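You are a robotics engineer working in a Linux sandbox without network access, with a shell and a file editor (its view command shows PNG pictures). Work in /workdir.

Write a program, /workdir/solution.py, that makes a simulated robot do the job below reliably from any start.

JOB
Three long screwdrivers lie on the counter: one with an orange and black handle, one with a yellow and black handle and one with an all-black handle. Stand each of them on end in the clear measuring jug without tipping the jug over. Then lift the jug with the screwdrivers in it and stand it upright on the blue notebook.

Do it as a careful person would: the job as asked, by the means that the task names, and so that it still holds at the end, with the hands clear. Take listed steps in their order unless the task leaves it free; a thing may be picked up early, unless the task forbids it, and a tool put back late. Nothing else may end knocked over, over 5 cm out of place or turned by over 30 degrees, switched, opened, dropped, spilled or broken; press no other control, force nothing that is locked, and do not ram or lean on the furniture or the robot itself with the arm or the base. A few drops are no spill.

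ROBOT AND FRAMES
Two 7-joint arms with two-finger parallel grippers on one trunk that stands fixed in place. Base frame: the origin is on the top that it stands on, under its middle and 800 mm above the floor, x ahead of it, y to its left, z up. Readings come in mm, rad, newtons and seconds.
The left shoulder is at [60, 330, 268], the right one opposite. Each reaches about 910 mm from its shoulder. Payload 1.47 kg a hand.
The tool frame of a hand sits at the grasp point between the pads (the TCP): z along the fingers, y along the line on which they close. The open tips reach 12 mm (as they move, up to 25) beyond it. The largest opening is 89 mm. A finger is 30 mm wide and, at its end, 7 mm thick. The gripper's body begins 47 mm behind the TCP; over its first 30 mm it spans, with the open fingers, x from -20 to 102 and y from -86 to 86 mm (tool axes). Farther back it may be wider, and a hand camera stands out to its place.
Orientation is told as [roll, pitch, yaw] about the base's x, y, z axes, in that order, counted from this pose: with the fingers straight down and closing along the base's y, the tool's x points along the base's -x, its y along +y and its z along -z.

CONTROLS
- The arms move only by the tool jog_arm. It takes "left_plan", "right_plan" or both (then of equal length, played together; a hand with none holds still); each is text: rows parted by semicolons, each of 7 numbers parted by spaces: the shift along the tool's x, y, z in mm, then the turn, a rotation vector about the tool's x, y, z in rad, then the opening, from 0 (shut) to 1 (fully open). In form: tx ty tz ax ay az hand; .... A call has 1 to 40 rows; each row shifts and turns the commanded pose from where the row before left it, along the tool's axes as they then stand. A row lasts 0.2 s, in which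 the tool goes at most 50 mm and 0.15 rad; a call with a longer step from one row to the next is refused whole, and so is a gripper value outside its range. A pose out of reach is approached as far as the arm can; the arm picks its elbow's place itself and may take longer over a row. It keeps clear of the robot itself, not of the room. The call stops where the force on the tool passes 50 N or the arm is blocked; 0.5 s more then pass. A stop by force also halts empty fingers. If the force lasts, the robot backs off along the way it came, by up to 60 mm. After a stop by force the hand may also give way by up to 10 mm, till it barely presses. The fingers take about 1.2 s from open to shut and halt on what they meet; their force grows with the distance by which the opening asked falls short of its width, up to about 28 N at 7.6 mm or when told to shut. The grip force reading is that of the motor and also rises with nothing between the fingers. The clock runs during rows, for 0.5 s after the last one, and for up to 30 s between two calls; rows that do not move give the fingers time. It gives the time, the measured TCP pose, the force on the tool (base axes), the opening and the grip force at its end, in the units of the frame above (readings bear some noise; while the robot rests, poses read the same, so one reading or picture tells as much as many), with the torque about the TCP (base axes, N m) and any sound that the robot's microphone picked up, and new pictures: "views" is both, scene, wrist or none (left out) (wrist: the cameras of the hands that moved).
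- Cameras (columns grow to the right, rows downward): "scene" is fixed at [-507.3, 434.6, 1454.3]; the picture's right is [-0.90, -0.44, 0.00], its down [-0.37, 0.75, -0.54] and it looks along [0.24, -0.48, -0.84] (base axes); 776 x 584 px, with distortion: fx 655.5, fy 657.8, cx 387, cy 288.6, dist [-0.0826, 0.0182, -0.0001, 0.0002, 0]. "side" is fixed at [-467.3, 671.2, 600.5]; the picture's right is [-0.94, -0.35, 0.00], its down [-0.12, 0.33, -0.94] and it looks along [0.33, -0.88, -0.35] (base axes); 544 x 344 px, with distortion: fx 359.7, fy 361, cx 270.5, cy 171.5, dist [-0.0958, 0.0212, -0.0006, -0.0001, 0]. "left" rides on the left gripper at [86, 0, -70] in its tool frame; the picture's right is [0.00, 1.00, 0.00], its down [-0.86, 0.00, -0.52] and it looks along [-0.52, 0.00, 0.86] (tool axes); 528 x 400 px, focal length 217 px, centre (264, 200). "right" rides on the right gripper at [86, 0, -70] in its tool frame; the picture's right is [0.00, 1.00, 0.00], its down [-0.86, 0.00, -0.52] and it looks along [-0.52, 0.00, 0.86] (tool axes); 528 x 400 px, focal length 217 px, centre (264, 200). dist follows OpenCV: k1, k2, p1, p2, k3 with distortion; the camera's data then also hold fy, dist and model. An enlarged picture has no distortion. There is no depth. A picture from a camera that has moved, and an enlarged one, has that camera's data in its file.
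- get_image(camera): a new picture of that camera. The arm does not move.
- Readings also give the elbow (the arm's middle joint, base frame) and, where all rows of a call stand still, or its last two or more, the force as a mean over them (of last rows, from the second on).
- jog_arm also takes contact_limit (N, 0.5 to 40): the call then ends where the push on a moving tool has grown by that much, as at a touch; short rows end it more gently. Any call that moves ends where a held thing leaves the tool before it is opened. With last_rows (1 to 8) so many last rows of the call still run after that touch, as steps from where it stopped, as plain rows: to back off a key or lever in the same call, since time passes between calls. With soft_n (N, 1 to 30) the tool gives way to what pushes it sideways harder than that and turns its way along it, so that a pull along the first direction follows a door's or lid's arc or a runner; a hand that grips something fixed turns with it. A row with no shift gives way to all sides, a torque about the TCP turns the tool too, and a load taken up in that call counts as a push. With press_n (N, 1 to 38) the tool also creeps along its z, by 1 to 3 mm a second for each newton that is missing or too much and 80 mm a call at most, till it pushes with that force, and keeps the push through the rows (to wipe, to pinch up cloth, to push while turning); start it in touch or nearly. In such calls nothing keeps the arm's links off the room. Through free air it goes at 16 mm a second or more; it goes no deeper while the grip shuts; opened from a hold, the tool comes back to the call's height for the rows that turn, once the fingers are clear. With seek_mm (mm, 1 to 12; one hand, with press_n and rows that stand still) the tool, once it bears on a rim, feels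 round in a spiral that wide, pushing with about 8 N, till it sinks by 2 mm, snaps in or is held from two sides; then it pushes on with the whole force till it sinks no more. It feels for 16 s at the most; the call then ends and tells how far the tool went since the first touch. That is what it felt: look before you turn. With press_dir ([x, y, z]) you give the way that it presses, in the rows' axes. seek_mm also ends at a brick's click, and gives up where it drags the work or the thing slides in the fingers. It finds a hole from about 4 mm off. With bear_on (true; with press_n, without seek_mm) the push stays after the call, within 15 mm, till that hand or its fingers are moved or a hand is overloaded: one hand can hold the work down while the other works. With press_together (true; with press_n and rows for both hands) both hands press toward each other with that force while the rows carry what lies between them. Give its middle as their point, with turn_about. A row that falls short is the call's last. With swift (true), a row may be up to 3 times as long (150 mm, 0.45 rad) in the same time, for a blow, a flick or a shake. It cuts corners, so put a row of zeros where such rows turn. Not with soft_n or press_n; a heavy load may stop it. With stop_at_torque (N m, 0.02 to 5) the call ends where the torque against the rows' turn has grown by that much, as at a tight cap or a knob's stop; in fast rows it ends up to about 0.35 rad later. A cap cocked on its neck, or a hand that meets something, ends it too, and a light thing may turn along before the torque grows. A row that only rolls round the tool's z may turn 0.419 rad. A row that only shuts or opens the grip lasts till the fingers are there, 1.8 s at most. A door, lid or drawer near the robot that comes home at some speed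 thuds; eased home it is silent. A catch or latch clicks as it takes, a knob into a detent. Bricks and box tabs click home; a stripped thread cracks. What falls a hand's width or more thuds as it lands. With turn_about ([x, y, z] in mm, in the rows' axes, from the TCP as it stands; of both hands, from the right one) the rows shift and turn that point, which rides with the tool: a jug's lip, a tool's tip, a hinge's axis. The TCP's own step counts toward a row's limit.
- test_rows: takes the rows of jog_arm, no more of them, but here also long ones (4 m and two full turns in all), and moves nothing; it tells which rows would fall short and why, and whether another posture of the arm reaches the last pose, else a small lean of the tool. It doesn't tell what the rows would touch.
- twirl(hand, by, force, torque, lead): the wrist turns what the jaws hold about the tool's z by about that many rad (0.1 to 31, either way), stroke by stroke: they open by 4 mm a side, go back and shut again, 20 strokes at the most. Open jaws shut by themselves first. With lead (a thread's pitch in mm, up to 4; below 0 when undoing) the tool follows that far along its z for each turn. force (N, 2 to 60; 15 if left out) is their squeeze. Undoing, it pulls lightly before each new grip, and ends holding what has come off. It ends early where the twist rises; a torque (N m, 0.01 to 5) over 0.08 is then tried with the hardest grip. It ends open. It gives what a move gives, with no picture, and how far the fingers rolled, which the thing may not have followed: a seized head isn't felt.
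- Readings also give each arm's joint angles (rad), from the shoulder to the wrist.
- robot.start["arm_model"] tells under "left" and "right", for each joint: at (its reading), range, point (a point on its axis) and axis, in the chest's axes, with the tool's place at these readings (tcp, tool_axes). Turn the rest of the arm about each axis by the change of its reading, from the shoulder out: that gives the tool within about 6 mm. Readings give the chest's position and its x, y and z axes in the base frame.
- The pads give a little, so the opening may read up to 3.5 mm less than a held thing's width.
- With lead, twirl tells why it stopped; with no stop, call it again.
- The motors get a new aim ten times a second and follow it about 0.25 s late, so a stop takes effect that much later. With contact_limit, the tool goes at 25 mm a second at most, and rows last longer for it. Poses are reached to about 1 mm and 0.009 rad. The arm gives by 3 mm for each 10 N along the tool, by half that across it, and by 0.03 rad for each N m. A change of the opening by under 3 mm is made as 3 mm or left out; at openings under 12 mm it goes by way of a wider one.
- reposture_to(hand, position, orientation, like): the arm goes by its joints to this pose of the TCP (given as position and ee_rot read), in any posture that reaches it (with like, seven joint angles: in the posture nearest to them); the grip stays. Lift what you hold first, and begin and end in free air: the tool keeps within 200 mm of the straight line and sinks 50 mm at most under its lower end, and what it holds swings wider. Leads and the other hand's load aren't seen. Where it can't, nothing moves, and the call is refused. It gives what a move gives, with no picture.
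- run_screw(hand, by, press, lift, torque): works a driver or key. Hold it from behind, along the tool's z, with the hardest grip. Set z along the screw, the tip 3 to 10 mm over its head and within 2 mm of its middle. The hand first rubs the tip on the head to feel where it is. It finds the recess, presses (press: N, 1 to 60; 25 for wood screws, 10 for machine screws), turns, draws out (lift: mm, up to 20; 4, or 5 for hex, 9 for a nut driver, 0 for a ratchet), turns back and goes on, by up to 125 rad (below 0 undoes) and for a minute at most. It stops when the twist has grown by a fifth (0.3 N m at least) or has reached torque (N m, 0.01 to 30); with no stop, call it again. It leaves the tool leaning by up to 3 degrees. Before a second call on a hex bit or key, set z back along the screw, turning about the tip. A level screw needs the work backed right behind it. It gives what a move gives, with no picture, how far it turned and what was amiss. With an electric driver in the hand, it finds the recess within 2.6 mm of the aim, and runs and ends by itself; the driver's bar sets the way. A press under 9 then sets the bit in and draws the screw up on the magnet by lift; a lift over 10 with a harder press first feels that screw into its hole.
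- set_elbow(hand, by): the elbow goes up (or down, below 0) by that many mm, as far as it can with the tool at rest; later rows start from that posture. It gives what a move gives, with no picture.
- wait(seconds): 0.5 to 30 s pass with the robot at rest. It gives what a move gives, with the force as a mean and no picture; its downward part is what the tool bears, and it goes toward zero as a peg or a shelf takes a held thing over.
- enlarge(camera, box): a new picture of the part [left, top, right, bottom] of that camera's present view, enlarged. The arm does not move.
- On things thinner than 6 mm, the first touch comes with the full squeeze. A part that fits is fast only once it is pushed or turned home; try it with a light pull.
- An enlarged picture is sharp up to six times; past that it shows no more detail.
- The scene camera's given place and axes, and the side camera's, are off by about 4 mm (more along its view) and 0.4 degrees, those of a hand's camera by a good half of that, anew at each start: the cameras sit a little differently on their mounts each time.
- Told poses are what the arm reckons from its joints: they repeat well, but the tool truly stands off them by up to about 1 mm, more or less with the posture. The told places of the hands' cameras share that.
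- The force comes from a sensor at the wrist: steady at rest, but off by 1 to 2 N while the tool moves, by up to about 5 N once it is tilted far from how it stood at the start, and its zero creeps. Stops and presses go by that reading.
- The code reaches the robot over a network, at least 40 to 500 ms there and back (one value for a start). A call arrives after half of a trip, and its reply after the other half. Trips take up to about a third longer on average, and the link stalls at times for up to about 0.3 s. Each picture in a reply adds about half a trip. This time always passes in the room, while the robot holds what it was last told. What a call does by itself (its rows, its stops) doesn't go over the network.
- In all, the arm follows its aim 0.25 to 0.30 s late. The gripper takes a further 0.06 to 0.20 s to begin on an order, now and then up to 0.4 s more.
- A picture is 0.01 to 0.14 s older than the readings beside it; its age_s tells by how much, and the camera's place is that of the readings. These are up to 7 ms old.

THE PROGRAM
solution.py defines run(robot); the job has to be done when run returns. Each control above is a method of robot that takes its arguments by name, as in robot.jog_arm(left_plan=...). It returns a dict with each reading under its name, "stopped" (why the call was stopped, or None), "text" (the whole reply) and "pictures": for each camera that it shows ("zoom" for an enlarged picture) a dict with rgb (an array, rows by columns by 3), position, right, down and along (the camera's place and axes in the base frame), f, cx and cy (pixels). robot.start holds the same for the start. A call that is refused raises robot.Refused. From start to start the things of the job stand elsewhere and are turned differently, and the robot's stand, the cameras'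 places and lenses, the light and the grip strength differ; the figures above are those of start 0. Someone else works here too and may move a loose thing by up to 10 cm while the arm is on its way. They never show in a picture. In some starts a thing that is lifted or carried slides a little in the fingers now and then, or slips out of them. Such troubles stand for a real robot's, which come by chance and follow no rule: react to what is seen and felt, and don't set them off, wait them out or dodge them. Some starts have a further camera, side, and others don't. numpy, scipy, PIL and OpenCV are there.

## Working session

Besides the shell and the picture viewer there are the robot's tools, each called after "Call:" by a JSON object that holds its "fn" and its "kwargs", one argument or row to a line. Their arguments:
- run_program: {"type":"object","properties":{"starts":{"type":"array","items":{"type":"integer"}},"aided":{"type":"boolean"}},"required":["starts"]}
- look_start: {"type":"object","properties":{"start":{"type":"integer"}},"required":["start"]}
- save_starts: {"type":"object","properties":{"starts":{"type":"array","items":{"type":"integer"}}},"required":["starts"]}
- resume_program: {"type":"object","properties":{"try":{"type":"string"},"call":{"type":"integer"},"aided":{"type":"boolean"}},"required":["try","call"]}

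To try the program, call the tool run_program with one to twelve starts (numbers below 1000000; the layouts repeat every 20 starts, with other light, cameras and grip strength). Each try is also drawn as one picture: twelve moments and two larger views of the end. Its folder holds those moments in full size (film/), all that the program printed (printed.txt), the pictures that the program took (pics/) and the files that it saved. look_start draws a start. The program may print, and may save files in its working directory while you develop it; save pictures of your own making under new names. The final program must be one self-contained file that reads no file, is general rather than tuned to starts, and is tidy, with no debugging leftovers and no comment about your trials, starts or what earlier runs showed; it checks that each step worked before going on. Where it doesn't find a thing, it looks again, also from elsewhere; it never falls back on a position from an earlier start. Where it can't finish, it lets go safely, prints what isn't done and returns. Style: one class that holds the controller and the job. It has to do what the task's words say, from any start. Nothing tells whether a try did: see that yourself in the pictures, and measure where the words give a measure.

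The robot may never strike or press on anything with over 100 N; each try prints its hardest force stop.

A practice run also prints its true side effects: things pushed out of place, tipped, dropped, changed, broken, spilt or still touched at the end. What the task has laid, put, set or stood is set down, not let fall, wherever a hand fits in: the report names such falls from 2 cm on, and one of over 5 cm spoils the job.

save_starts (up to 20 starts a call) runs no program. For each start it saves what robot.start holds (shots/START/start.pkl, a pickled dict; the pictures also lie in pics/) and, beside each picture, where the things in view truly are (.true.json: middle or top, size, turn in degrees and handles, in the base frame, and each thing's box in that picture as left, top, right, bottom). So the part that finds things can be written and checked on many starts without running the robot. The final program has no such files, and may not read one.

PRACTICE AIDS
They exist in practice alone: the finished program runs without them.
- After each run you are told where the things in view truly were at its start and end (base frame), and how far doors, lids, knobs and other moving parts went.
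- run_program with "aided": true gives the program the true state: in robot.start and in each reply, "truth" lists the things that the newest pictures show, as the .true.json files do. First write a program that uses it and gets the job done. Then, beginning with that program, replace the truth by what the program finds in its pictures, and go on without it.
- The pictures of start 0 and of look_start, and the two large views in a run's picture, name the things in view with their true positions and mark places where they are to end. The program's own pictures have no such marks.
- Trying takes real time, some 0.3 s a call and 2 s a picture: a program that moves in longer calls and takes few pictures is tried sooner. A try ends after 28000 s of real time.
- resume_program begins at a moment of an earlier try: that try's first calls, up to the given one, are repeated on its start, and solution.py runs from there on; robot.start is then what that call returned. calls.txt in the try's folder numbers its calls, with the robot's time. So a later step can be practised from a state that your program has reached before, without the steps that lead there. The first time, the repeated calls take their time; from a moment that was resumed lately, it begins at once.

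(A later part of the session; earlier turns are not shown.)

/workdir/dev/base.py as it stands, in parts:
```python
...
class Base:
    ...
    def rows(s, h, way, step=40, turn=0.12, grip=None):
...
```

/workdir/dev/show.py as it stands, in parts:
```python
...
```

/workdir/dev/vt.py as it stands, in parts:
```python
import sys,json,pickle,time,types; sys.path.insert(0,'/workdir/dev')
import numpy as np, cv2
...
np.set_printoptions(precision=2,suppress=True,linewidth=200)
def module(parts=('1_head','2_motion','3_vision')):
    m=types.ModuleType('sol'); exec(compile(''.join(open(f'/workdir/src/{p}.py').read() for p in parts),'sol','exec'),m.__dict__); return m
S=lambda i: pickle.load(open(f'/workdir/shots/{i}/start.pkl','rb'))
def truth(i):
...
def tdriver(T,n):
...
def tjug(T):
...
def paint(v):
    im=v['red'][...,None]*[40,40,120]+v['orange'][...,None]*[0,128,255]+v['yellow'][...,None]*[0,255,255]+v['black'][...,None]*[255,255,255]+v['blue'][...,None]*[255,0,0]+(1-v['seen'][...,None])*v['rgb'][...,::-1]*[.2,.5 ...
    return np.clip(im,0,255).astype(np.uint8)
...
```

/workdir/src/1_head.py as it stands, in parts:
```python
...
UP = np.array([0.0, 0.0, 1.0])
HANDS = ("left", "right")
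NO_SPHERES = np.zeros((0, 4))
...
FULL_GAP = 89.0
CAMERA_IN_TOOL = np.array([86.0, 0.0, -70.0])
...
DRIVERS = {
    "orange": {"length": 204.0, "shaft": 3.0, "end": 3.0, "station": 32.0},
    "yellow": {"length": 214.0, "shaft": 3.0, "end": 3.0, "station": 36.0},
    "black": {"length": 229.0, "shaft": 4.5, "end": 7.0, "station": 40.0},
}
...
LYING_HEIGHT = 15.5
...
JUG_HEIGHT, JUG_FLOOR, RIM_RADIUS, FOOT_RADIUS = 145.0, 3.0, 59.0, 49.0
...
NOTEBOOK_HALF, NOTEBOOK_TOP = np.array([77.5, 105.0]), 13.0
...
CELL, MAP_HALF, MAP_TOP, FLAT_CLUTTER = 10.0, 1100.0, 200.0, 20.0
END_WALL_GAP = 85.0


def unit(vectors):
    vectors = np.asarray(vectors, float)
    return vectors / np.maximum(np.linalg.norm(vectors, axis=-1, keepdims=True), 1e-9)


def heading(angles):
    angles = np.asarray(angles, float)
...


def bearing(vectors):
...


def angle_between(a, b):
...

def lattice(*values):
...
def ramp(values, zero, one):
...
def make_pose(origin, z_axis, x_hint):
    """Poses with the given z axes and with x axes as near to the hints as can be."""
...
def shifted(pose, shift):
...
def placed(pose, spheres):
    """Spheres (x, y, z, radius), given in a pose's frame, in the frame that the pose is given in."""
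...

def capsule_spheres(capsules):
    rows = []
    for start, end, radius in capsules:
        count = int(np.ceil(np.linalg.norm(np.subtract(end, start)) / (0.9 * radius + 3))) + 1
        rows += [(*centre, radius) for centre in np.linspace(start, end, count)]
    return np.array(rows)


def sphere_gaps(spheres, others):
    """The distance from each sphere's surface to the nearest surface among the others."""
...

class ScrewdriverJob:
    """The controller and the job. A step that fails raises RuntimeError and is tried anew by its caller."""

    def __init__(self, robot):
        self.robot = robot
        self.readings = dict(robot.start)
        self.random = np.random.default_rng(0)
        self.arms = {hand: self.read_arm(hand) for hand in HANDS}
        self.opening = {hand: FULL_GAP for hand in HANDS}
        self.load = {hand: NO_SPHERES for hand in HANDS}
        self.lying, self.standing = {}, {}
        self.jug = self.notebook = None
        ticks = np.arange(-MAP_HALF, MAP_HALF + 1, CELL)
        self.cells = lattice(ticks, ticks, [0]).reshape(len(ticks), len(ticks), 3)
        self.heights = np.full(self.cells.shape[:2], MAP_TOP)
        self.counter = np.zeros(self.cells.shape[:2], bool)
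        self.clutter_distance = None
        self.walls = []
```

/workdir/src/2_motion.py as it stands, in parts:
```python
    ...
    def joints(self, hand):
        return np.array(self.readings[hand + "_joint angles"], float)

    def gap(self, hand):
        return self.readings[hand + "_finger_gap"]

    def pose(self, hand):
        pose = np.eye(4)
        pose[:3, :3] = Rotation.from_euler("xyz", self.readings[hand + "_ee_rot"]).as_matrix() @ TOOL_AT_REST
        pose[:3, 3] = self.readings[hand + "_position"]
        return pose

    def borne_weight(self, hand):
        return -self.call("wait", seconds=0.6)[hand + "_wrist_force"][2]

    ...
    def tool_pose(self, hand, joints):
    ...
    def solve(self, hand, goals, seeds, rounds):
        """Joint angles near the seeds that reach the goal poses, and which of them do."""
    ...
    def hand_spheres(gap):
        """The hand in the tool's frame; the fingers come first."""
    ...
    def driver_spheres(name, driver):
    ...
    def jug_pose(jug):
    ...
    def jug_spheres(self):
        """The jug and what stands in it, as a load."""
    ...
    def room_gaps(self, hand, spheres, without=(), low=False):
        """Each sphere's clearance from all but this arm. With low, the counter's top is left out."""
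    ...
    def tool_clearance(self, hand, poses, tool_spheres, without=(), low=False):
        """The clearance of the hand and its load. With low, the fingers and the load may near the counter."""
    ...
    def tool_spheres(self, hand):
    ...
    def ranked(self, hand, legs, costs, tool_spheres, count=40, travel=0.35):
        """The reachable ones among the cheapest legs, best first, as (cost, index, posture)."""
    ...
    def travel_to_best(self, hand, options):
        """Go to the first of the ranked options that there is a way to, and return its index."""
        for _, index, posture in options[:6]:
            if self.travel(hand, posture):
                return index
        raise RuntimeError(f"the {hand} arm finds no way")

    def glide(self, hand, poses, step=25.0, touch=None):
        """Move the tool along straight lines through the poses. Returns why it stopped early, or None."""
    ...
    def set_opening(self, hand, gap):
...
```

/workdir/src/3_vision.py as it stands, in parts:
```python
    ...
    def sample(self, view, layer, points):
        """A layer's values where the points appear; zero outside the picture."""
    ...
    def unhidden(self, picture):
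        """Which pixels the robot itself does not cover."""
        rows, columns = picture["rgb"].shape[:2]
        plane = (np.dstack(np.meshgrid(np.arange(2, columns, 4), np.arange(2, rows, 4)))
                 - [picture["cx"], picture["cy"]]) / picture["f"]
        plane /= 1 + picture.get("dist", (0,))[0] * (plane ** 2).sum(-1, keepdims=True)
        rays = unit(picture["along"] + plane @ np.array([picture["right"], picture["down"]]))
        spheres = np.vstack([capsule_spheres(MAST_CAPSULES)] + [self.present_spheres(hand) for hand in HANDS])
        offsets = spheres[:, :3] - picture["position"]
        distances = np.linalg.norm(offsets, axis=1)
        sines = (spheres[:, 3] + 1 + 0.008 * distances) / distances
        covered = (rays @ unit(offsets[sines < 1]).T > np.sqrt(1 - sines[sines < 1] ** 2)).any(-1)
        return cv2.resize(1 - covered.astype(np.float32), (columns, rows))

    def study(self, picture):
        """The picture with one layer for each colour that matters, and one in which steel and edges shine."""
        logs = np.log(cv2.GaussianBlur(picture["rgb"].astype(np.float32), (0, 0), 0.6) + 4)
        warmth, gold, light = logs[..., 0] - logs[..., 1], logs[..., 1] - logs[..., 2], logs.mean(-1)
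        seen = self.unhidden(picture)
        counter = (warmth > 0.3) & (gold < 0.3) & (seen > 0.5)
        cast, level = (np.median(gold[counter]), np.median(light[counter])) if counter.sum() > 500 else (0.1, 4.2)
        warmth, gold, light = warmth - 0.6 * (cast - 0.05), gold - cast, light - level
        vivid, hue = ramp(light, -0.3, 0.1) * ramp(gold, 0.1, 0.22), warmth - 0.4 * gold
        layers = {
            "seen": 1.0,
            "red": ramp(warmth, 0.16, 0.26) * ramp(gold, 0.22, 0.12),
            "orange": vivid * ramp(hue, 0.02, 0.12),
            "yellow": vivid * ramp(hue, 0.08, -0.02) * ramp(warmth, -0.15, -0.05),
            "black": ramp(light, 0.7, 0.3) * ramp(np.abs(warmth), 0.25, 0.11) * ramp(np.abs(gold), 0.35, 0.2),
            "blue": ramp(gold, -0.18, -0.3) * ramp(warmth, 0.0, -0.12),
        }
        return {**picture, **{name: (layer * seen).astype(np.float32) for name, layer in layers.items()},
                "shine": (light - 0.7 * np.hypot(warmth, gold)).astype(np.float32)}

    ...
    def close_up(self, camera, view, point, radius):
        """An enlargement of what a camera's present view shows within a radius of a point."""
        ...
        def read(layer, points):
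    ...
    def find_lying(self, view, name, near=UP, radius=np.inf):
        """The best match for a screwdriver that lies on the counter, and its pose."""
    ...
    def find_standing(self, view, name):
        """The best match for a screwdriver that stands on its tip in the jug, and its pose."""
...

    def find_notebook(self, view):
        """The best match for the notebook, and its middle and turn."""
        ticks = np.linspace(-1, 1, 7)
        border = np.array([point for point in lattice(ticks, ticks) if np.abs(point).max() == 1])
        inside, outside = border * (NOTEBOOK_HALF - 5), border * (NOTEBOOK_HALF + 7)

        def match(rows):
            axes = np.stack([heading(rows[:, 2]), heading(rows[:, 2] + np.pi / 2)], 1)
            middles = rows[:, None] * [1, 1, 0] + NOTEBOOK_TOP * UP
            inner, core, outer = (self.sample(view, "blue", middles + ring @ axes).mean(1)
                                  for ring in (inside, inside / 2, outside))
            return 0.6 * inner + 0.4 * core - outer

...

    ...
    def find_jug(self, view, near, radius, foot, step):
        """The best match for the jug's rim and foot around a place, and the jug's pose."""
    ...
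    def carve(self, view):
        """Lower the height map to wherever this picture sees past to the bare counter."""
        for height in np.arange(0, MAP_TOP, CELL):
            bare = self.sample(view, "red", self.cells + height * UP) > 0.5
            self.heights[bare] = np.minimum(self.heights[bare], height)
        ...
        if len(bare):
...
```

View /workdir/my/a.png

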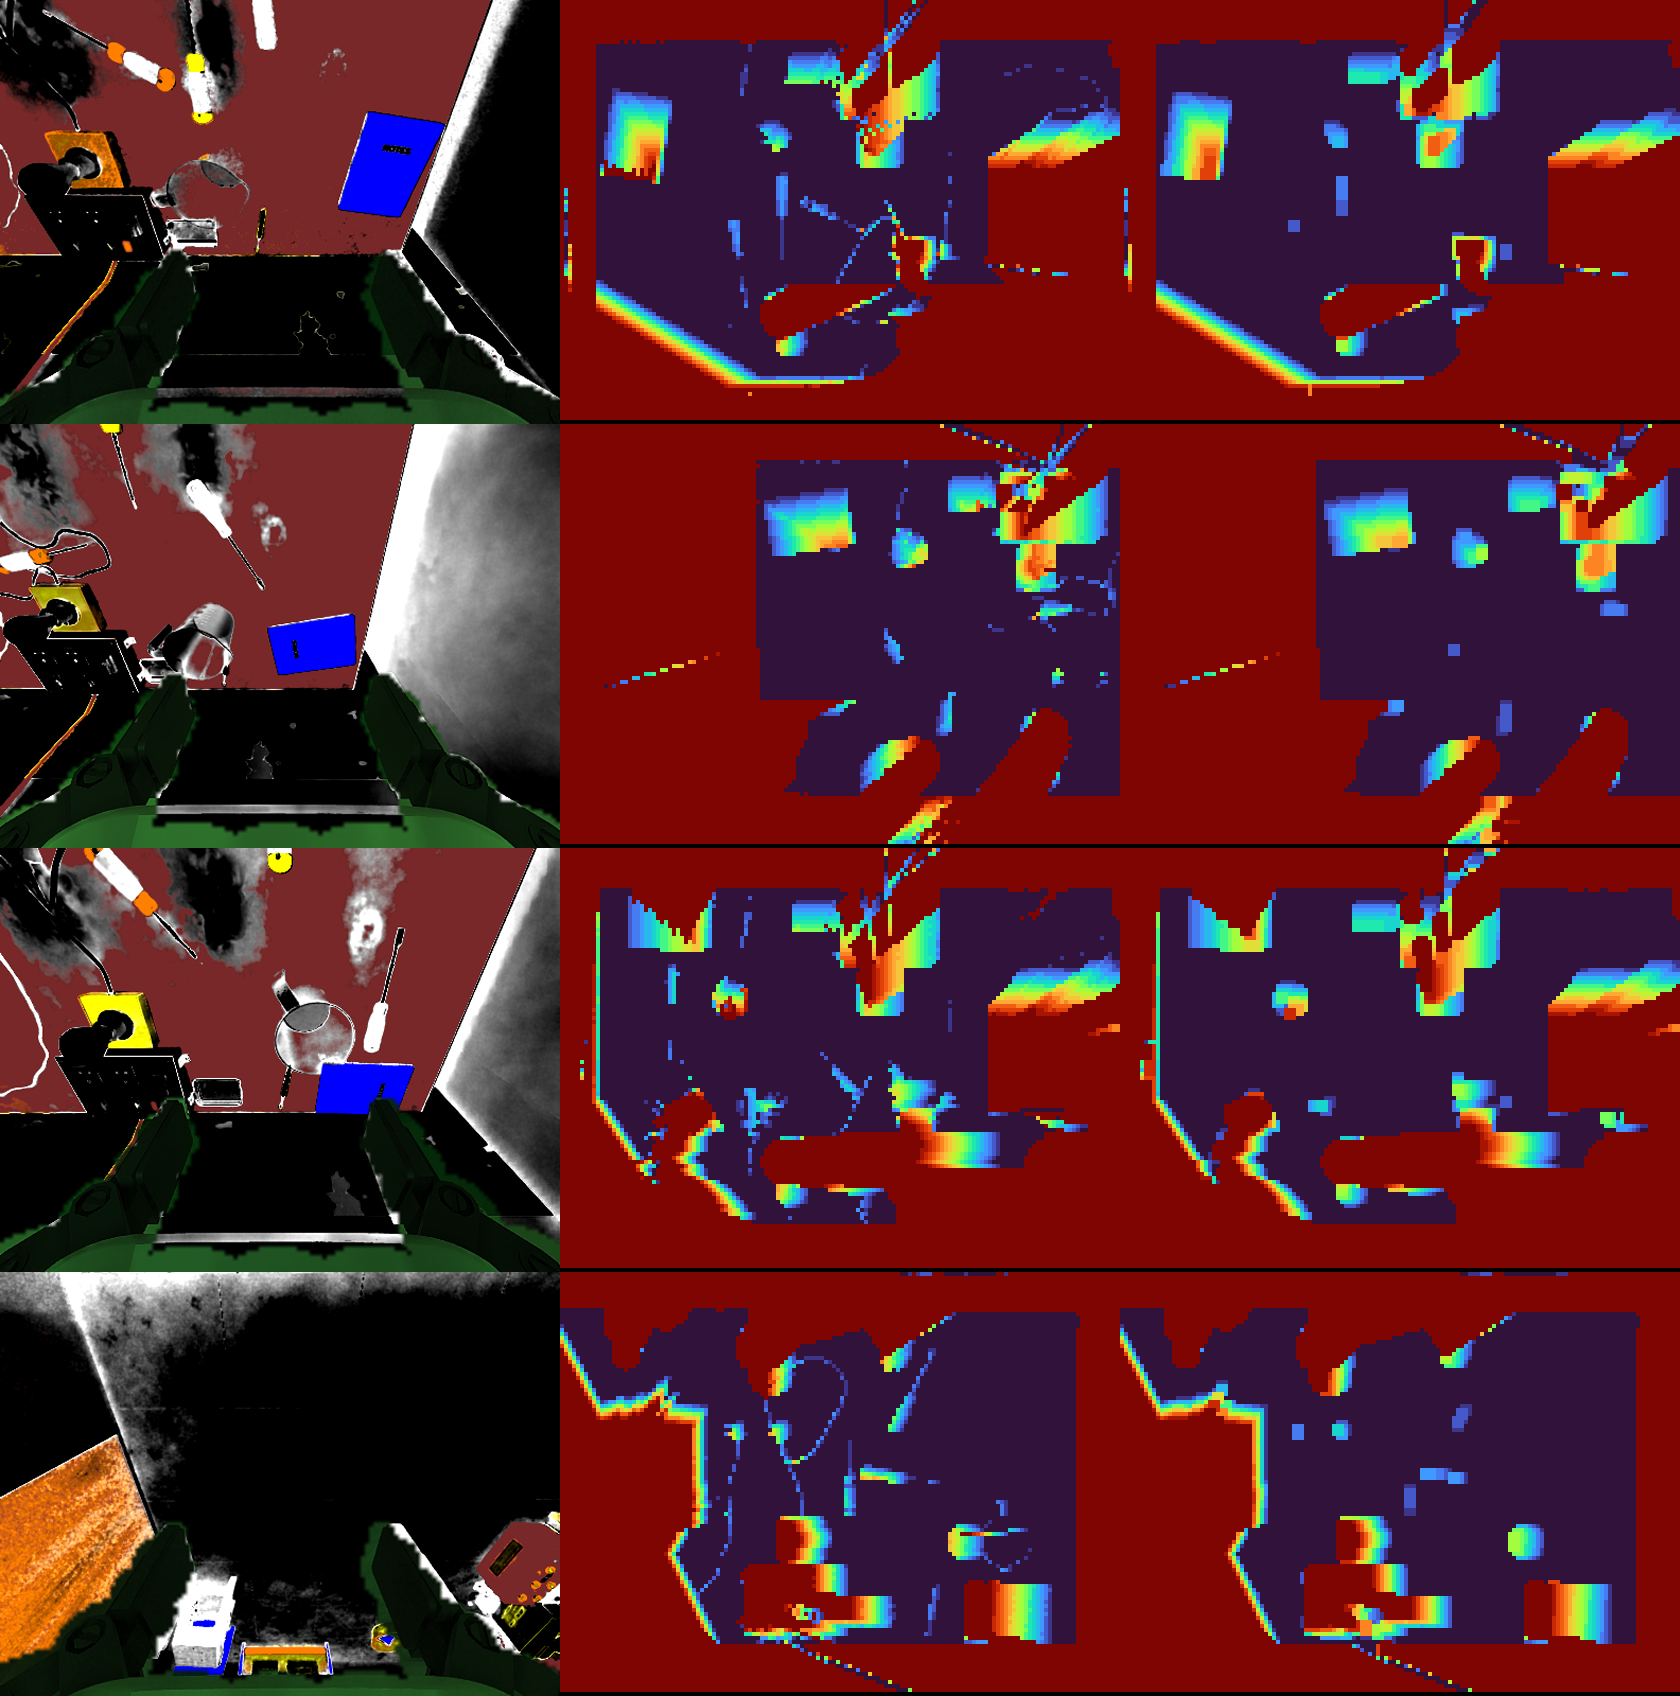

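```bash
cd /workdir && python - <<'E'
s=open('src/3_vision.py').read()
s=s.replace("sines = (spheres[:, 3] + 1 + 0.008 * distances) / distances","sines = (spheres[:, 3] + 3.5 + 0.005 * distances) / distances")
s=s.replace('''"black": ramp(light, 0.7, 0.3) * ramp(np.abs(warmth), 0.25, 0.11) * ramp(np.abs(gold), 0.35, 0.2),''','''"black": ramp(np.abs(warmth) + 0.3 * np.maximum(light, 0), 0.27, 0.13) * ramp(np.abs(gold), 0.35, 0.2),''')
s=s.replace('''            "red": ramp(warmth, 0.16, 0.26) * ramp(gold, 0.22, 0.12),
''','')
s=s.replace('''        layers = {
            "seen": 1.0,
''','''        red, blue = (warmth > 0.21) & (gold < 0.17), ramp(gold, -0.18, -0.3) * ramp(warmth, 0.0, -0.12)
        layers = {
            "seen": 1.0,
            "bare": ndimage.grey_opening(np.maximum(red, blue), 9),
''').replace('''            "blue": ramp(gold, -0.18, -0.3) * ramp(warmth, 0.0, -0.12),
''','''            "blue": blue,
''').replace('self.sample(view, "red", self.cells + height * UP)','self.sample(view, "bare", self.cells + height * UP)')
s=s.replace("sees past to the bare counter.","sees past to the counter or the notebook.")
s+='''
    def update_map(self):
        """Set the walls, and turn the height map, less all that has a shape of its own, into a distance field."""
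        low, high = self.extent
        facing = np.sign(low[0] + high[0])
        end = np.sign((self.focus if self.notebook is None else self.notebook)[1] - (low[1] + high[1]) / 2)
        self.walls = [(np.array([facing, 0, 0]), max(facing * self.extent[:, 0])),
                      (np.array([0, end, 0]), max(end * self.extent[:, 1]) + END_WALL_GAP)]
        known = [np.array([(0, 0, 0, 100)] + [(*arm["shoulder"], 100) for arm in self.arms.values()])]
        known += [self.driver_spheres(*item) + [0, 0, 0, 14] for item in self.lying.items()]
        if self.jug is not None:
            known += [self.jug_spheres() + [0, 0, 0, 8], np.array([(*self.jug[:2], 0, RIM_RADIUS)])]
        heights = self.heights * self.counter
        heights[sphere_gaps(np.insert(self.cells, 3, 0, -1), np.vstack(known) * [1, 1, 0, 1]) < 0] = 0
        heights = ndimage.grey_opening(heights, 3)
        heights[heights <= FLAT_CLUTTER] = 0
        free = np.arange(0, MAP_TOP + 110, CELL) >= heights[..., None]
        self.clutter_distance = (ndimage.distance_transform_edt(free) - 0.7) * CELL
'''
open('src/3_vision.py','w').write(s)
s=open('dev/vt.py').read().replace("v['red']","v['bare']"); open('dev/vt.py','w').write(s)
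s=open('src/1_head.py').read()
s=s.replace('''END_WALL_GAP = 85.0
''','''END_WALL_GAP = 85.0

# Matches that count as seen.
SEEN_DRIVER, SEEN_JUG, SEEN_NOTEBOOK = 0.42, 0.33, 0.55

# The hand's openings, and how the job is done.
PICK_GAPS, RELEASE_GAP, PINCH_GAP = (62.0, 48.0), 54.0, 28.0
HOVER, CARRY_HEIGHT, PINCH_DEPTH = 85.0, 36.0, 10.0
''')
s=s.replace('''        self.jug = self.notebook = None
''','''        self.jug = self.notebook = self.held = None
        self.scene_error = np.zeros(2)
        self.setbacks = dict.fromkeys([*DRIVERS, "jug"], 0)
        scene = robot.start["pictures"]["scene"]
        self.focus = scene["position"] - scene["along"] * scene["position"][2] / scene["along"][2]
''').replace('''        self.clutter_distance = None
''','''        self.extent = self.clutter_distance = None
''')
open('src/1_head.py','w').write(s)
E
cat > src/4_job.py <<'E'

    # ------------------------------------------------------------------ looking

    def place_of(self, thing):
        if thing in self.lying:
            return self.lying[thing][0] + 70 * self.lying[thing][1]
        known = {"jug": self.jug, "notebook": self.notebook}.get(thing)
        return None if known is None else np.r_[known[:2], 0]

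    def on_notebook(self, place, margin):
        """Whether a place lies over the notebook, at least a margin from its edges."""
        if self.notebook is None:
            return False
        axes = heading(self.notebook[2] + np.array([0, np.pi / 2]))[:, :2]
        return bool((np.abs(axes @ (place[:2] - self.notebook[:2])) < NOTEBOOK_HALF - margin).all())

    def spot_jug(self, view, near, radius, step):
        feet = (0.0, NOTEBOOK_TOP) if self.on_notebook(near, -radius) else (0.0,)
        fits = [self.find_jug(view, near, radius, foot, step) for foot in feet]
        score, jug = max(fits, key=lambda fit: fit[0])
        return score, fits[-1 if self.on_notebook(jug, -20) else 0][1]

    def set_jug(self, jug):
        """Take a new pose for the jug; what stands in it goes along."""
        if self.jug is not None:
            change = self.jug_pose(jug) @ np.linalg.inv(self.jug_pose(self.jug))
            self.standing = {name: carried(change, driver) for name, driver in self.standing.items()}
        self.jug = jug

    def survey(self, views):
        """Note where the things lie in these pictures, and update the map. Returns what a hand's camera saw."""
        for view in views:
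            self.carve(view)
        if self.extent is None:
            raise RuntimeError("the counter is not in sight")
        seen = set()
        for view in views:
            close = "dist" not in view
            fits = {name: self.find_lying(view, name) for name in DRIVERS
                    if name not in self.standing and not (self.held and self.held[1] == name)}
            for name, (score, driver) in fits.items():
                moved = name not in self.lying or np.linalg.norm(driver[0] - self.lying[name][0]) > 30
                if score > SEEN_DRIVER and name not in seen and (close or moved):
                    self.lying[name] = driver
                    seen |= {name} if close else set()
            score, notebook = self.find_notebook(view)
            moved = self.notebook is None or np.linalg.norm(notebook[:2] - self.notebook[:2]) > 35
            if score > SEEN_NOTEBOOK and "notebook" not in seen and (close or moved):
                self.notebook = notebook
                seen |= {"notebook"} if close else set()
            score, jug = self.spot_jug(view, self.extent.mean(0), np.ptp(self.extent, axis=0).max() / 2, 2.0)
            moved = self.jug is None or np.linalg.norm(jug[:2] - self.jug[:2]) > (10 if close else 25)
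            if score > SEEN_JUG and "jug" not in seen:
                self.set_jug(jug if moved else self.jug)
                seen |= {"jug"} if close else set()
        self.update_map()
        return seen

    def look_at(self, hand, point, distance, aslant=False):
        """Hold the hand's camera over a point, if asked from some side, and take a picture."""
        leans, sides, turns = lattice((0.3, 0.6) if aslant else (0, 0.3, 0.6), *[np.arange(8) * np.pi / 4] * 2).T
        sights = unit(leans[:, None] * heading(sides) - UP)
        camera = make_pose(CAMERA_IN_TOOL, [-0.25, 0, 1], [1, 0, 0])
        poses = make_pose(point - distance * sights, sights, heading(turns + sides / 8)) @ np.linalg.inv(camera)
        spheres = self.tool_spheres(hand)
        clearance = self.tool_clearance(hand, poses, spheres)
        costs = np.where(clearance > 15, 3 * leans + ramp(clearance, 50, 15), np.inf)
        costs += self.random.random(len(costs)) * (1.5 if aslant else 0.8)
        self.travel_to_best(hand, self.ranked(hand, poses[:, None], costs, spheres))
        return self.snap(hand)

    def search_spots(self):
        """Places on the counter to look at, from the middle of the work outwards."""
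        spots = self.cells[::22, ::22][self.counter[::22, ::22]]
        return list(spots[np.argsort(np.linalg.norm(spots - self.focus, axis=1))])

    def inspect(self, hand, thing):
        """Look at a thing from above until it is seen well. If it is not where it was, search for it."""
        spots, misses = self.search_spots(), 0
        for _ in range(10):
            place = self.place_of(thing)
            if place is None or misses > 1:
                place = spots.pop(0) if spots else self.focus
            try:
                view = self.look_at(hand, place, 400 if thing == "jug" or misses > 1 else 330, aslant=misses == 1)
            except NoWay:
                misses += 1
                continue
            seen = self.survey([view, self.snap("scene")])
            now = self.place_of(thing)
            if thing in seen and np.linalg.norm(now - place) < 120:
                return view
            misses = 0 if now is not None and misses < 2 and np.linalg.norm(now - place) > 30 or thing in seen else misses + 1
        raise RuntimeError(f"the {thing} is not found")

    def inspect_jug(self, hand, names):
        """Measure the jug from above, and note which of the named screwdrivers stand in it."""
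        found = {}
        for attempt in range(3):
            view = self.look_at(hand, self.place_of("jug"), 400, aslant=True) if attempt else self.inspect(hand, "jug")
            view = self.close_up(hand, view, self.place_of("jug") + JUG_HEIGHT * UP, 125)
            score, jug = self.spot_jug(view, self.jug, 25, 1.0)
            if score > SEEN_JUG:
                self.set_jug(jug)
            for name in set(names) - set(found):
                score, driver = self.find_standing(view, name)
                if score > SEEN_STANDING:
                    found[name] = driver
            if len(found) == len(names):
                break
        self.standing = found
        score, jug = self.jug_in_scene(30)
        if score > SEEN_JUG:
            self.scene_error = jug[:2] - self.jug[:2]
        self.update_map()

    def jug_in_scene(self, radius):
        scene = self.robot.start["pictures"]["scene"]
        view = self.close_up("scene", scene, self.place_of("jug") + 80 * UP, radius + 120)
        return self.spot_jug(view, self.jug, radius, 1.5)

    def check_jug_in_place(self, hand):
        score, jug = self.spot_jug(self.snap(hand), self.jug, 120, 1.5)
        if score < SEEN_JUG:
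            score, jug = self.jug_in_scene(120)
            jug[:2] -= self.scene_error
        if score > SEEN_JUG and np.linalg.norm(jug[:2] - self.jug[:2]) > 10:
            self.set_jug(jug)
            raise RuntimeError("the jug has moved")

    # ------------------------------------------------------------------ choosing and parking a hand

    def take_hand(self, places, choice):
        """Choose a hand that reaches the places, and move the other one out of the way."""
        places = [place for place in places if place is not None] or [self.focus]
        reach = {hand: max(np.linalg.norm((place - self.arms[hand]["shoulder"])[:2]) for place in places) for hand in HANDS}
        hands = sorted(HANDS, key=reach.get)
        hand = hands[choice % 2] if reach[hands[1]] < 750 else hands[0]
        self.park(HANDS[hand == "left"])
        return hand

    def park(self, hand):
        shoulder, other = self.arms[hand]["shoulder"], self.arms[HANDS[hand == "left"]]["shoulder"]
        busy = [self.place_of(thing) for thing in (*DRIVERS, "jug", "notebook")] + [self.focus, other]
        busy = np.array([place[:2] for place in busy if place is not None])

        def room(poses):
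            return np.linalg.norm(poses[..., None, :2, 3] - busy, axis=-1).min(-1)

        sides, turns = lattice(np.arange(16) * np.pi / 8, np.arange(4) * np.pi / 2).T
        poses = make_pose(shoulder + 300 * heading(sides) + 130 * UP, -UP, heading(sides + turns))
        spheres = self.tool_spheres(hand)
        wanted = min(room(poses).max(), 600)
        if room(self.pose(hand)) < wanted - 120:
            costs = np.where(self.tool_clearance(hand, poses, spheres) > 60, 4 * ramp(room(poses), wanted, 0), np.inf)
            self.travel_to_best(hand, self.ranked(hand, poses[:, None], costs, spheres, count=24))

    # ------------------------------------------------------------------ the screwdrivers

    def grasps(self, hand, name, view):
        """Ways to take a lying screwdriver: legs (above, at it, lifted), their costs and the hand's openings."""
        butt, axis = self.lying[name]
        across, near_butt = np.cross(UP, axis), DRIVERS[name]["station"]
        slants, stations, flips, gaps, draws = lattice(np.radians((52, 62, 72, 81, 90, 105, 120)), near_butt + np.array(
            [-7, 0, 7, 22, 36]), (1, -1), PICK_GAPS, (0, 50, -50)).T
        sweep = lattice(np.arange(-21, 22, 3), np.r_[-42:-19:3, 21:43:3]) @ np.array([axis, across])
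        middles = butt + stations[:, None] * axis
        cable = self.sample(view, "shine", middles[:, None] * [1, 1, 0] + 4 * UP + sweep).max(1) > 0.5
        heights = np.where(cable, 9.0, 4.0) + 24 * np.sin(slants) + 15 * np.abs(np.cos(slants))
        pointing = np.cos(slants)[:, None] * axis - np.sin(slants)[:, None] * UP
        poses = make_pose(middles - pointing * ((heights - LYING_HEIGHT) / np.sin(slants))[:, None], pointing,
                          flips[:, None] * axis)
        lifts = HOVER * UP - draws[:, None] * axis
        legs = np.stack([shifted(poses, lifts * share) for share in (1, 0.6, 0.3, 0)], 1)
        clearance = np.zeros(len(legs))
        for gap in PICK_GAPS:
            clearance[gaps == gap] = self.tool_clearance(hand, legs[gaps == gap], self.hand_spheres(gap), (name,), True).min(1)
        lifted = self.driver_spheres(name, self.lying[name]) + np.insert(lifts[:, None, None] * np.linspace(
            0.2, 1, 6)[:, None, None], 3, 0, -1)
        snag = self.room_gaps(hand, lifted, (name,), True).min((1, 2))
        costs = (2 * np.abs(slants - np.radians(74)) + np.abs(stations - near_butt) / 20 + 0.6 * cable
                 + 0.7 * (gaps < PICK_GAPS[0]) + np.abs(draws) / 100 + 2 * ramp(clearance, 20, 0) + 3 * ramp(snag, 10, -10))
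        return legs, np.where(clearance > 2, costs, np.inf), gaps

    def pick_up(self, hand, name):
        self.set_opening(hand, FULL_GAP)
        view = self.inspect(hand, name)
        legs, costs, gaps = self.grasps(hand, name, view)
        options = self.ranked(hand, legs, costs, self.hand_spheres(PICK_GAPS[0]), travel=0.2)
        for rank, (_, index, _) in enumerate(options[:8]):
            if self.insertions(hand, name, carried(np.linalg.inv(legs[index, -1]), self.lying[name]), 16)[1]:
                options.insert(0, options.pop(rank))
                break
        index = self.travel_to_best(hand, options)
        self.set_opening(hand, gaps[index])
        above, grasp = legs[index, 0], legs[index, -1]
        try:
            self.check_driver_in_place(hand, name)
            if self.glide(hand, [above, legs[index, 2]]) or self.glide(hand, [grasp], step=4, touch=5):
                raise RuntimeError(f"the hand meets something at the {name} screwdriver")
            self.check_driver_in_place(hand, name)
            self.set_opening(hand, 0.0)
            if not self.is_gripping(hand):
                raise RuntimeError(f"the {name} screwdriver is not between the fingers")
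        except RuntimeError:
            self.set_opening(hand, gaps[index])
            self.glide(hand, [above])
            raise
        driver = carried(np.linalg.inv(grasp), self.lying.pop(name))
        self.held, self.load[hand] = (hand, name, driver), self.driver_spheres(name, driver)
        self.glide(hand, [above], step=12)

    def check_driver_in_place(self, hand, name):
        butt, axis = self.lying[name]
        view = self.snap(hand)
        score, found = self.find_lying(view, name, butt + 50 * axis, 130)
        shown = self.sample(view, "seen", butt + np.arange(10, 101, 10)[:, None] * axis).mean() > 0.9
        if np.linalg.norm(found[0] + 50 * found[1] - butt - 50 * axis) > 9 and (score > SEEN_DRIVER or shown):
            raise RuntimeError(f"the {name} screwdriver has moved")

    def is_gripping(self, hand):
        return 24 < self.gap(hand) < 37

    def check_grip(self):
        hand, name, _ = self.held
        if not self.is_gripping(hand):
            self.let_go(hand, FULL_GAP)
            raise RuntimeError(f"the {name} screwdriver has slipped out")

    def let_go(self, hand, gap):
        self.held, self.load[hand] = None, NO_SPHERES
        self.set_opening(hand, gap)

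    def insertions(self, hand, name, held, count=40):
        """Ways to stand a held screwdriver in the jug: legs (from above down to the floor), and their ranking."""
        sides, skews, leans, spins = lattice(np.arange(24) * np.pi / 12, (-13, 0, 13), (14, 25), np.arange(12) * np.pi / 6).T
        outward, foot = heading(sides), self.jug_pose(self.jug)[:3, 3]
        aside = skews[:, None] * np.cross(UP, outward)
        tips = foot + JUG_FLOOR * UP - 25 * outward + aside
        axes = unit(tips - (foot + JUG_HEIGHT * UP + leans[:, None] * outward + aside / 2))
        in_hand = make_pose(held[0] + DRIVERS[name]["length"] * held[1], held[1], UP)
        poses = make_pose(tips, axes, heading(sides + spins)) @ np.linalg.inv(in_hand)
        costs = 0.5 * angle_between(spins, 0) + np.abs(skews) / 40 + (25 - leans) / 30
        costs += 4 * ramp(angle_between(sides, self.jug[2] + np.pi), 1.0, 0.5)
        taken = [bearing(butt - foot) for butt, _ in self.standing.values()]
        costs += sum(5 * ramp(angle_between(sides, side), 1.0, 0.6) for side in taken)
        turns = self.jug[2] + np.radians(np.r_[40:125:10, -120:-35:10])
        free = np.min([angle_between(turns, side) for side in np.broadcast_arrays(sides[:, None], *taken)], 0)
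        costs += 5 * ramp(free.max(1), np.radians(150 - 20 * len(taken)), np.radians(60))
        keep = np.argsort(costs)[:700]
        poses, axes, costs = poses[keep], axes[keep], costs[keep]
        legs = np.stack([shifted(poses, 20 * UP - back * axes) for back in (160, 120, 80, 40, 0)] + [poses], 1)
        load = self.driver_spheres(name, held)
        spheres = np.vstack([self.hand_spheres(34), load])
        fingers = self.tool_clearance(hand, np.stack([poses, shifted(poses, 15 * UP - 45 * poses[:, :3, 2])], 1),
                                      self.hand_spheres(RELEASE_GAP)).min(1)
        clearance = self.tool_clearance(hand, legs, spheres, low=True).min(1)
        costs += 3 * ramp(fingers, 15, 0) + 3 * ramp(clearance, 12, 0)
        return legs, self.ranked(hand, legs, np.where(np.minimum(fingers, clearance) > 1, costs, np.inf), spheres, count, 0.2)

    def stand_in_jug(self):
        hand, name, held = self.held
        self.check_grip()
        legs, options = self.insertions(hand, name, held)
        if not options:
            self.lay_down()
            raise RuntimeError(f"the {name} screwdriver has to be taken anew")
        leg = legs[self.travel_to_best(hand, options)]
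        self.check_grip()
        self.check_jug_in_place(hand)
        if self.glide(hand, [leg[0], leg[-2]], step=8, touch=4):
            self.glide(hand, [leg[0]])
            raise RuntimeError(f"the {name} screwdriver meets something above the jug's floor")
        self.glide(hand, [shifted(leg[-1], -12 * UP)], step=2, touch=1.5)
        pose = self.pose(hand)
        self.let_go(hand, RELEASE_GAP)
        self.standing[name] = carried(pose, held)
        clear = shifted(pose, 15 * UP - 45 * pose[:3, 2])
        self.glide(hand, [shifted(pose, 3 * UP), clear, shifted(clear, 50 * UP - 25 * pose[:3, 2])], step=10)
        self.inspect_jug(hand, list(self.standing))
        if name not in self.standing:
            raise RuntimeError(f"the {name} screwdriver is not seen in the jug")

    def lay_down(self):
        """Lay the held screwdriver on a free part of the counter, well away from the arm's base."""
        hand, name, held = self.held
        spots = self.cells[::5, ::5][self.counter[::5, ::5]]
        reach = np.linalg.norm((spots - self.arms[hand]["shoulder"])[:, :2], axis=1)
        spots = spots[(reach > 220) & (reach < 520)]
        room = self.room_gaps(hand, np.insert(spots + 20 * UP, 3, 0, -1), low=True)
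        inner = np.minimum(spots[:, :2] - self.extent[0], self.extent[1] - spots[:, :2]).min(1)
        spots = spots[np.argsort(np.linalg.norm(spots - self.focus, axis=1) / 10 - np.minimum(np.minimum(room, inner), 170))[:12]]
        index, turns = lattice(range(len(spots)), np.arange(12) * np.pi / 6).T
        in_hand = make_pose(held[0] + 70 * held[1], held[1], UP)
        poses = make_pose(spots[index.astype(int)] + LYING_HEIGHT * UP, heading(turns), -UP) @ np.linalg.inv(in_hand)
        legs = np.stack([shifted(poses, height * UP) for height in (HOVER, 25, 0)], 1)
        spheres = np.vstack([self.hand_spheres(PICK_GAPS[0]), self.load[hand]])
        clearance = self.tool_clearance(hand, legs, spheres, low=True).min(1)
        costs = np.where(clearance > 10, index / 10 + 2 * ramp(clearance, 50, 10), np.inf)
        leg = legs[self.travel_to_best(hand, self.ranked(hand, legs, costs, spheres))]
        self.glide(hand, leg[:2], step=15)
        self.glide(hand, [shifted(leg[2], -4 * UP)], step=2, touch=2)
        self.lying[name] = carried(self.pose(hand), held)
        self.let_go(hand, PICK_GAPS[0])
        self.glide(hand, leg[:1])

    # ------------------------------------------------------------------ the jug

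    def pinches(self, hand):
        """Ways to pinch the jug's wall: poses and costs."""
        sides, tilts, flips = lattice(np.arange(36) * np.pi / 18, (0, -0.3, 0.3, -0.55, 0.55), (1, -1)).T
        outward, foot = heading(sides), self.jug_pose(self.jug)[:3, 3]
        along_rim, up_wall = np.cross(UP, outward), unit(UP + outward * (RIM_RADIUS - FOOT_RADIUS) / JUG_HEIGHT)
        pointing = np.sin(tilts)[:, None] * along_rim - np.cos(tilts)[:, None] * up_wall
        poses = make_pose(foot + (RIM_RADIUS - 1) * outward + JUG_HEIGHT * UP - PINCH_DEPTH * up_wall
                          - pointing * 8 * np.abs(tilts)[:, None], pointing, flips[:, None] * along_rim)
        ways = np.stack([shifted(poses, height * up_wall) for height in (0, 20, 45, 70)], 1)
        clearance = self.tool_clearance(hand, ways, self.hand_spheres(PINCH_GAP)).min(1)
        weights = sum((butt + 70 * axis - foot) / 5 for butt, axis in self.standing.values())
        handle_side = angle_between(sides, self.jug[2])
        costs = 2 * np.abs(tilts) + 4 * ramp(clearance, 9, 0) + np.abs(along_rim @ weights) / 10
        costs += 2 * ramp(handle_side, np.radians(45), np.radians(30)) + 4 * ramp(handle_side, np.radians(125), np.radians(155))
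        return ways[:, [3, 0]], np.where(clearance > 1, costs, np.inf)

    def carries(self, hand, pinch):
        """Ways to carry the jug from a pinch to the notebook: legs (lifted, ..., set down) and costs."""
        start = self.jug_pose(self.jug)
        turns, along, across, bows = lattice(np.radians(np.arange(-150, 151, 30)), (-12, 0, 12), (-30, 0, 30), (0, -130, 130)).T
        middles = (np.r_[self.notebook[:2], NOTEBOOK_TOP] + along[:, None] * heading(self.notebook[2])
                   + across[:, None] * heading(self.notebook[2] + np.pi / 2))
        way = (middles - start[:3, 3]) * [1, 1, 0]
        bends = bows[:, None] * np.cross(UP, unit(way))
        jugs = [make_pose(start[:3, 3] * [1, 1, 0] + CARRY_HEIGHT * UP + share * way + np.sin(share * np.pi) * bends, UP,
                          heading(self.jug[2] + share * turns)) for share in np.linspace(0, 1, 7)]
        legs = np.stack(jugs + [make_pose(middles, UP, heading(self.jug[2] + turns))], 1) @ np.linalg.inv(start) @ pinch
        spheres = np.vstack([self.hand_spheres(PINCH_GAP), placed(np.linalg.inv(pinch), self.jug_spheres())])
        clearance = self.tool_clearance(hand, legs, spheres, ("jug",), True)
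        clearance = np.minimum(clearance[:, 1:].min(1) - np.minimum(clearance[:, 0] - 8, 0), 30)
        costs = 0.5 * np.abs(turns) + np.abs(along) / 12 + np.abs(across) / 40 + np.abs(bows) / 100 + 3 * ramp(clearance, 30, 0)
        return legs, np.where(clearance > 4, costs, np.inf)

    def move_jug(self, hand):
        self.set_opening(hand, FULL_GAP)
        self.inspect(hand, "notebook")
        self.inspect_jug(hand, list(self.standing))
        if len(self.standing) < len(DRIVERS):
            raise RuntimeError("not all screwdrivers are seen in the jug")
        ways, pinch_costs = self.pinches(hand)
        legs, costs = [], []
        for index in np.argsort(pinch_costs)[:min(40, np.isfinite(pinch_costs).sum())]:
            carries, carry_costs = self.carries(hand, ways[index, 1])
            for best in np.argsort(carry_costs)[:12]:
                legs.append([*ways[index], *carries[best], shifted(carries[best, -1], 70 * UP)])
                costs.append(pinch_costs[index] + carry_costs[best])
        if not legs:
            raise NoWay("the jug's rim is nowhere free")
        self.set_opening(hand, PINCH_GAP)
        leg = legs[self.travel_to_best(hand, self.ranked(hand, np.array(legs), np.array(costs), self.hand_spheres(PINCH_GAP), 80, 0.2))]
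        self.check_jug_in_place(hand)
        jug = np.linalg.inv(leg[1]) @ self.jug_pose(self.jug)
        try:
            if self.glide(hand, leg[:2], step=5, touch=2.5):
                raise RuntimeError("the fingers meet the jug's rim")
            self.carry_jug(hand, leg[2:-2])
        finally:
            now = self.pose(hand) @ jug
            if self.opening[hand] == 0:
                self.set_jug(np.array([*now[:2, 3], bearing(now[:3, 0]), NOTEBOOK_TOP * self.on_notebook(now[:3, 3], 0)]))
            self.set_opening(hand, PINCH_GAP)
            self.glide(hand, [shifted(self.pose(hand), 75 * unit(now[:3, 2] - 0.07 * unit(now[:3, 3] - self.pose(hand)[:3, 3])))], step=10)

    def carry_jug(self, hand, way):
        """Shut the fingers on the wall, carry the jug along the poses, and stand it down wherever the way ends."""
        empty = self.borne_weight(hand)
        self.set_opening(hand, 0.0)
        try:
            stopped = self.glide(hand, way[:1], step=5)
            weight = self.borne_weight(hand) - empty
            if stopped or weight < 2.0:
                raise RuntimeError("the jug does not come up")
            if self.glide(hand, way[1:], step=12):
                raise RuntimeError("the jug has slipped or met something")
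        finally:
            weight = self.borne_weight(hand) - empty
            if weight > 1.0:
                self.glide(hand, [shifted(self.pose(hand), -(CARRY_HEIGHT + 3) * UP)], step=1.5, touch=weight)

    # ------------------------------------------------------------------ the job

    def not_done(self):
        missing = [f"the {name} screwdriver does not stand in the jug" for name in DRIVERS if name not in self.standing]
        if self.jug is None or not self.on_notebook(self.jug, FOOT_RADIUS + 2):
            missing.append("the jug does not stand on the notebook")
        return missing

    def next_task(self):
        """The screwdriver that is next, or the jug: first those that gave least trouble, then those nearest the jug."""
        def order(name):
            place, jug = self.place_of(name), self.place_of("jug")
            return self.setbacks[name] // 2, np.inf if place is None or jug is None else np.linalg.norm(place - jug)

        waiting = [name for name in DRIVERS if name not in self.standing]
        return self.held[1] if self.held else min(waiting, key=order, default="jug")

    def do_task(self, task):
        choice = self.setbacks[task] // 2
        if task == "jug":
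            hand = self.take_hand([self.place_of("jug"), self.place_of("notebook")], choice)
            self.move_jug(hand)
            self.set_opening(hand, FULL_GAP)
            self.inspect_jug(hand, list(self.standing))
            return
        if not self.held:
            hand = self.take_hand([self.place_of(task), self.place_of("jug")], choice)
            if not self.standing:
                self.inspect_jug(hand, [])
            self.pick_up(hand, task)
        elif self.is_gripping(self.held[0]):
            self.inspect_jug(self.held[0], list(self.standing))
        self.stand_in_jug()

    def run(self):
        pictures = self.robot.start["pictures"]
        self.survey([self.study(pictures[camera]) for camera in (*HANDS, "scene")])
        while self.not_done() and max(self.setbacks.values()) < 7:
            task = self.next_task()
            try:
                self.do_task(task)
            except (RuntimeError, self.robot.Refused) as trouble:
                print(f"Setback: {trouble}.")
                self.setbacks[task] += 1
        if self.held:
            self.lay_down()
        print("Not done: " + "; ".join(self.not_done()) + "." if self.not_done() else "Done.")
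E
cat > src/5_tail.py <<'E'


def run(robot):
    ScrewdriverJob(robot).run()
E
python - <<'E'
s=open('/workdir/src/1_head.py').read()
s=s.replace("SEEN_DRIVER, SEEN_JUG, SEEN_NOTEBOOK = 0.42, 0.33, 0.55","SEEN_DRIVER, SEEN_STANDING, SEEN_JUG, SEEN_NOTEBOOK = 0.42, 0.3, 0.33, 0.55")
s=s.replace('''def capsule_spheres(''','''def carried(pose, driver):
    """A screwdriver's butt and axis, given in a pose's frame, in the frame that the pose is given in."""
    return pose[:3, :3] @ driver[0] + pose[:3, 3], pose[:3, :3] @ driver[1]


def capsule_spheres(''')
s=s.replace('''class ScrewdriverJob:''','''class NoWay(RuntimeError):
    pass


class ScrewdriverJob:''')
open('/workdir/src/1_head.py','w').write(s)
s=open('/workdir/src/2_motion.py').read()
s=s.replace('raise RuntimeError(f"the {hand} arm finds no way")','raise NoWay(f"the {hand} arm finds no way")')
if not s.startswith('\n'): s='\n'+s
open('/workdir/src/2_motion.py','w').write(s)
E
cat > dev/fake.py <<'E'
"""kinematic fake robot: truth in place of vision"""
import sys; sys.path.insert(0,'/workdir/dev')
from vt import *
from scipy.spatial.transform import Rotation as Rot
m=module(('1_head','2_motion','3_vision','4_job'))
class Fake:
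    class Refused(Exception): pass
    def __init__(s,st): s.start=st; s.n=0; s.len=0
    def out(s,h,q,**k):
        P=s.j.tool_pose(h,q)
        return {h+'_joint angles':q,h+'_position':P[:3,3],h+'_ee_rot':Rot.from_matrix(P[:3,:3]@m.TOOL_AT_REST).as_euler('xyz'),'stopped':None,**k}
    def reposture_to(s,hand,position,like,orientation):
        s.n+=1; s.len+=np.linalg.norm(np.array(like)-s.j.joints(hand)); return s.out(hand,np.array(like))
    def wait(s,seconds): return {h+'_wrist_force':[0,0,-4*(s.j.opening[h]==0)] for h in m.HANDS}
    def jog_arm(s,left_plan=None,right_plan=None,contact_limit=None):
        h='left' if left_plan else 'right'; rows=np.array([r.split() for r in (left_plan or right_plan).split(';')],float); P=s.j.pose(h); q=s.j.joints(h)
        for r in rows:
            E=np.eye(4); E[:3,3]=r[:3]; E[:3,:3]=Rot.from_rotvec(r[3:6]).as_matrix(); P=P@E
            Q,ok=s.j.solve(h,P[None],q[None],20); q=Q[0]
            if not ok[0]: print('   !! short')
        return s.out(h,q,**{h+'_finger_gap':rows[-1,6]*89 or (33.7 if P[2,3]<100 else 2)})
class J(m.ScrewdriverJob):
    def snap(s,c): return s.v0
    def inspect(s,hand,thing):
        s.look_at(hand,s.place_of(thing),400 if thing=='jug' else 330)
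        # pretend the look carved the surroundings, save the lamp side
        return s.v0
    def inspect_jug(s,hand,names):
        s.inspect(hand,'jug')
        for n,(b,a) in s.standing.items():
            L=m.DRIVERS[n]['length']; tip=b+L*a; tip[2]=s.jug[3]+3; c=np.r_[s.jug[:2],s.jug[3]+145]; o=m.unit((b-c)*[1,1,0]); a=m.unit(tip-c-42*o); s.standing[n]=(tip-L*a,a)
    def check_jug_in_place(s,h): pass
    def check_driver_in_place(s,h,n): pass
    def survey(s,views):
        for v in views: s.carve(v)
        s.v0=dict(views[-1]); s.v0['shine']=s.v0['shine']*0; T=s.T
        s.lying={n:tdriver(T,n) for n in m.DRIVERS}; s.jug=tjug(T); s.notebook=np.r_[T['notebook']['centre'][:2],np.radians(T['notebook']['yaw'])]
        sg=np.sign(s.notebook[0]); oy={6:-400,16:-400,18:-400,10:-200,7:-100,19:-100,9:-50,5:-50,1:-50}.get(s.i,0)
        x,y=s.cells[...,0]*sg,s.cells[...,1]*sg-oy
        s.heights[(y>165)&(x<540)|(y>340)|(y>70)&(x<420)]=0
        s.update_map()
    def travel_to_best(s,hand,options):
        t=time.time(); n=s.robot.n; k=super().travel_to_best(hand,options); c=[o for o in options if o[1]==k][0]
        P=s.pose(hand); print('   %-12s %s opts %2d cost %.1f moves %d (%.1fs) at %s z %s x %s q %s'%(sys._getframe(1).f_code.co_name,hand[0],len(options),c[0],s.robot.n-n,time.time()-t,P[:3,3].round(),P[:3,2].round(1),P[:3,0].round(1),c[2].round(1))) if V or sys._getframe(1).f_code.co_name not in('look_at',) else 0
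        return k
V='-v' in sys.argv
for i in [int(a) for a in sys.argv[1:] if a!='-v']:
    r=Fake(S(i)); j=J(r); r.j=j; j.T=truth(i); j.i=i; t=time.time(); print('start',i); j.run(); print('   time %.0f moves %d len %.0f'%(time.time()-t,r.n,r.len),flush=True)
E
export OMP_NUM_THREADS=1; python dev/fake.py -v 9 2>&1 | tail -40
```

```text
start 9
   park         r opts 24 cost 1.5 moves 2 (0.0s) at [ 175. -607.  398.] z [ 0. -0. -1.] x [ 0.9  0.4 -0. ] q [-1.  -0.6 -0.1  2.1 -0.1  1.6 -1.5]
   look_at      l opts 40 cost 0.5 moves 1 (0.0s) at [507. 305. 311.] z [ 0.   0.2 -1. ] x [0.2 1.  0.2] q [-0.7 -0.2  0.8  2.  -0.1  1.3  1.5]
   look_at      l opts 40 cost 0.3 moves 1 (0.0s) at [376. 391. 256.] z [-0.1  0.2 -1. ] x [-0.5  0.9  0.2] q [-0.8 -0.6  0.6  2.4  0.1  1.3  1.8]
   pick_up      l opts 40 cost 0.7 moves 1 (0.0s) at [377. 450. 115.] z [-0.2  0.  -1. ] x [-1.  -0.   0.2] q [-1.7 -0.6  1.3  2.5  0.6  1.   2.4]
Setback: the black screwdriver has slipped out.
   look_at      l opts 40 cost 0.5 moves 1 (0.0s) at [495. 309. 311.] z [ 0.1  0.2 -1. ] x [0.4 0.9 0.2] q [-1.3 -0.7  1.1  2.   0.5  1.3  0.8]
   look_at      l opts 40 cost 0.4 moves 1 (0.0s) at [384. 243. 256.] z [-0.2  0.2 -1. ] x [-0.7  0.7  0.2] q [-0.8 -0.6  0.9  2.2  0.3  1.5  2.3]
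   pick_up      l opts 40 cost 0.8 moves 1 (0.0s) at [366. 290. 115.] z [-0.2 -0.  -1. ] x [-1.   0.   0.2] q [-1.2 -0.7  1.2  2.6  0.7  1.2  2.7]
Setback: the yellow screwdriver has slipped out.
   look_at      l opts 40 cost 0.5 moves 1 (0.0s) at [489. 311. 311.] z [ 0.1  0.2 -1. ] x [0.5 0.9 0.2] q [-1.1 -0.6  1.   2.1  0.3  1.2  0.9]
   look_at      l opts 40 cost 0.4 moves 1 (0.0s) at [399. 123. 256.] z [-0.2  0.2 -1. ] x [-0.7  0.7  0.2] q [-1.  -0.4  1.3  2.   0.3  1.5  2.6]
   pick_up      l opts 40 cost 0.3 moves 2 (0.0s) at [395. 170. 116.] z [-0.3 -0.  -1. ] x [ 1.  -0.  -0.3] q [-1.4 -0.5  1.6  2.2  0.6  1.3 -0.1]
Setback: the orange screwdriver has slipped out.
   look_at      l opts 40 cost 0.4 moves 1 (0.0s) at [495. 309. 311.] z [ 0.1  0.2 -1. ] x [0.4 0.9 0.2] q [-1.3 -0.7  1.1  2.   0.4  1.3  0.9]
Traceback (most recent call last):
  File "/workdir/dev/fake.py", line 48, in <module>
    r=Fake(S(i)); j=J(r); r.j=j; j.T=truth(i); j.i=i; t=time.time(); print('start',i); j.run(); print('   time %.0f moves %d len %.0f'%(time.time()-t,r.n,r.len),flush=True)
                                                                                       ~~~~~^^
  File "sol", line 1186, in run
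  File "sol", line 1175, in do_task
  File "sol", line 945, in pick_up
  File "/workdir/dev/fake.py", line 25, in inspect
    s.look_at(hand,s.place_of(thing),400 if thing=='jug' else 330)
    ~~~~~~~~~^^^^^^^^^^^^^^^^^^^^^^^^^^^^^^^^^^^^^^^^^^^^^^^^^^^^^
  File "sol", line 822, in look_at
TypeError: unsupported operand type(s) for -: 'NoneType' and 'float'
```

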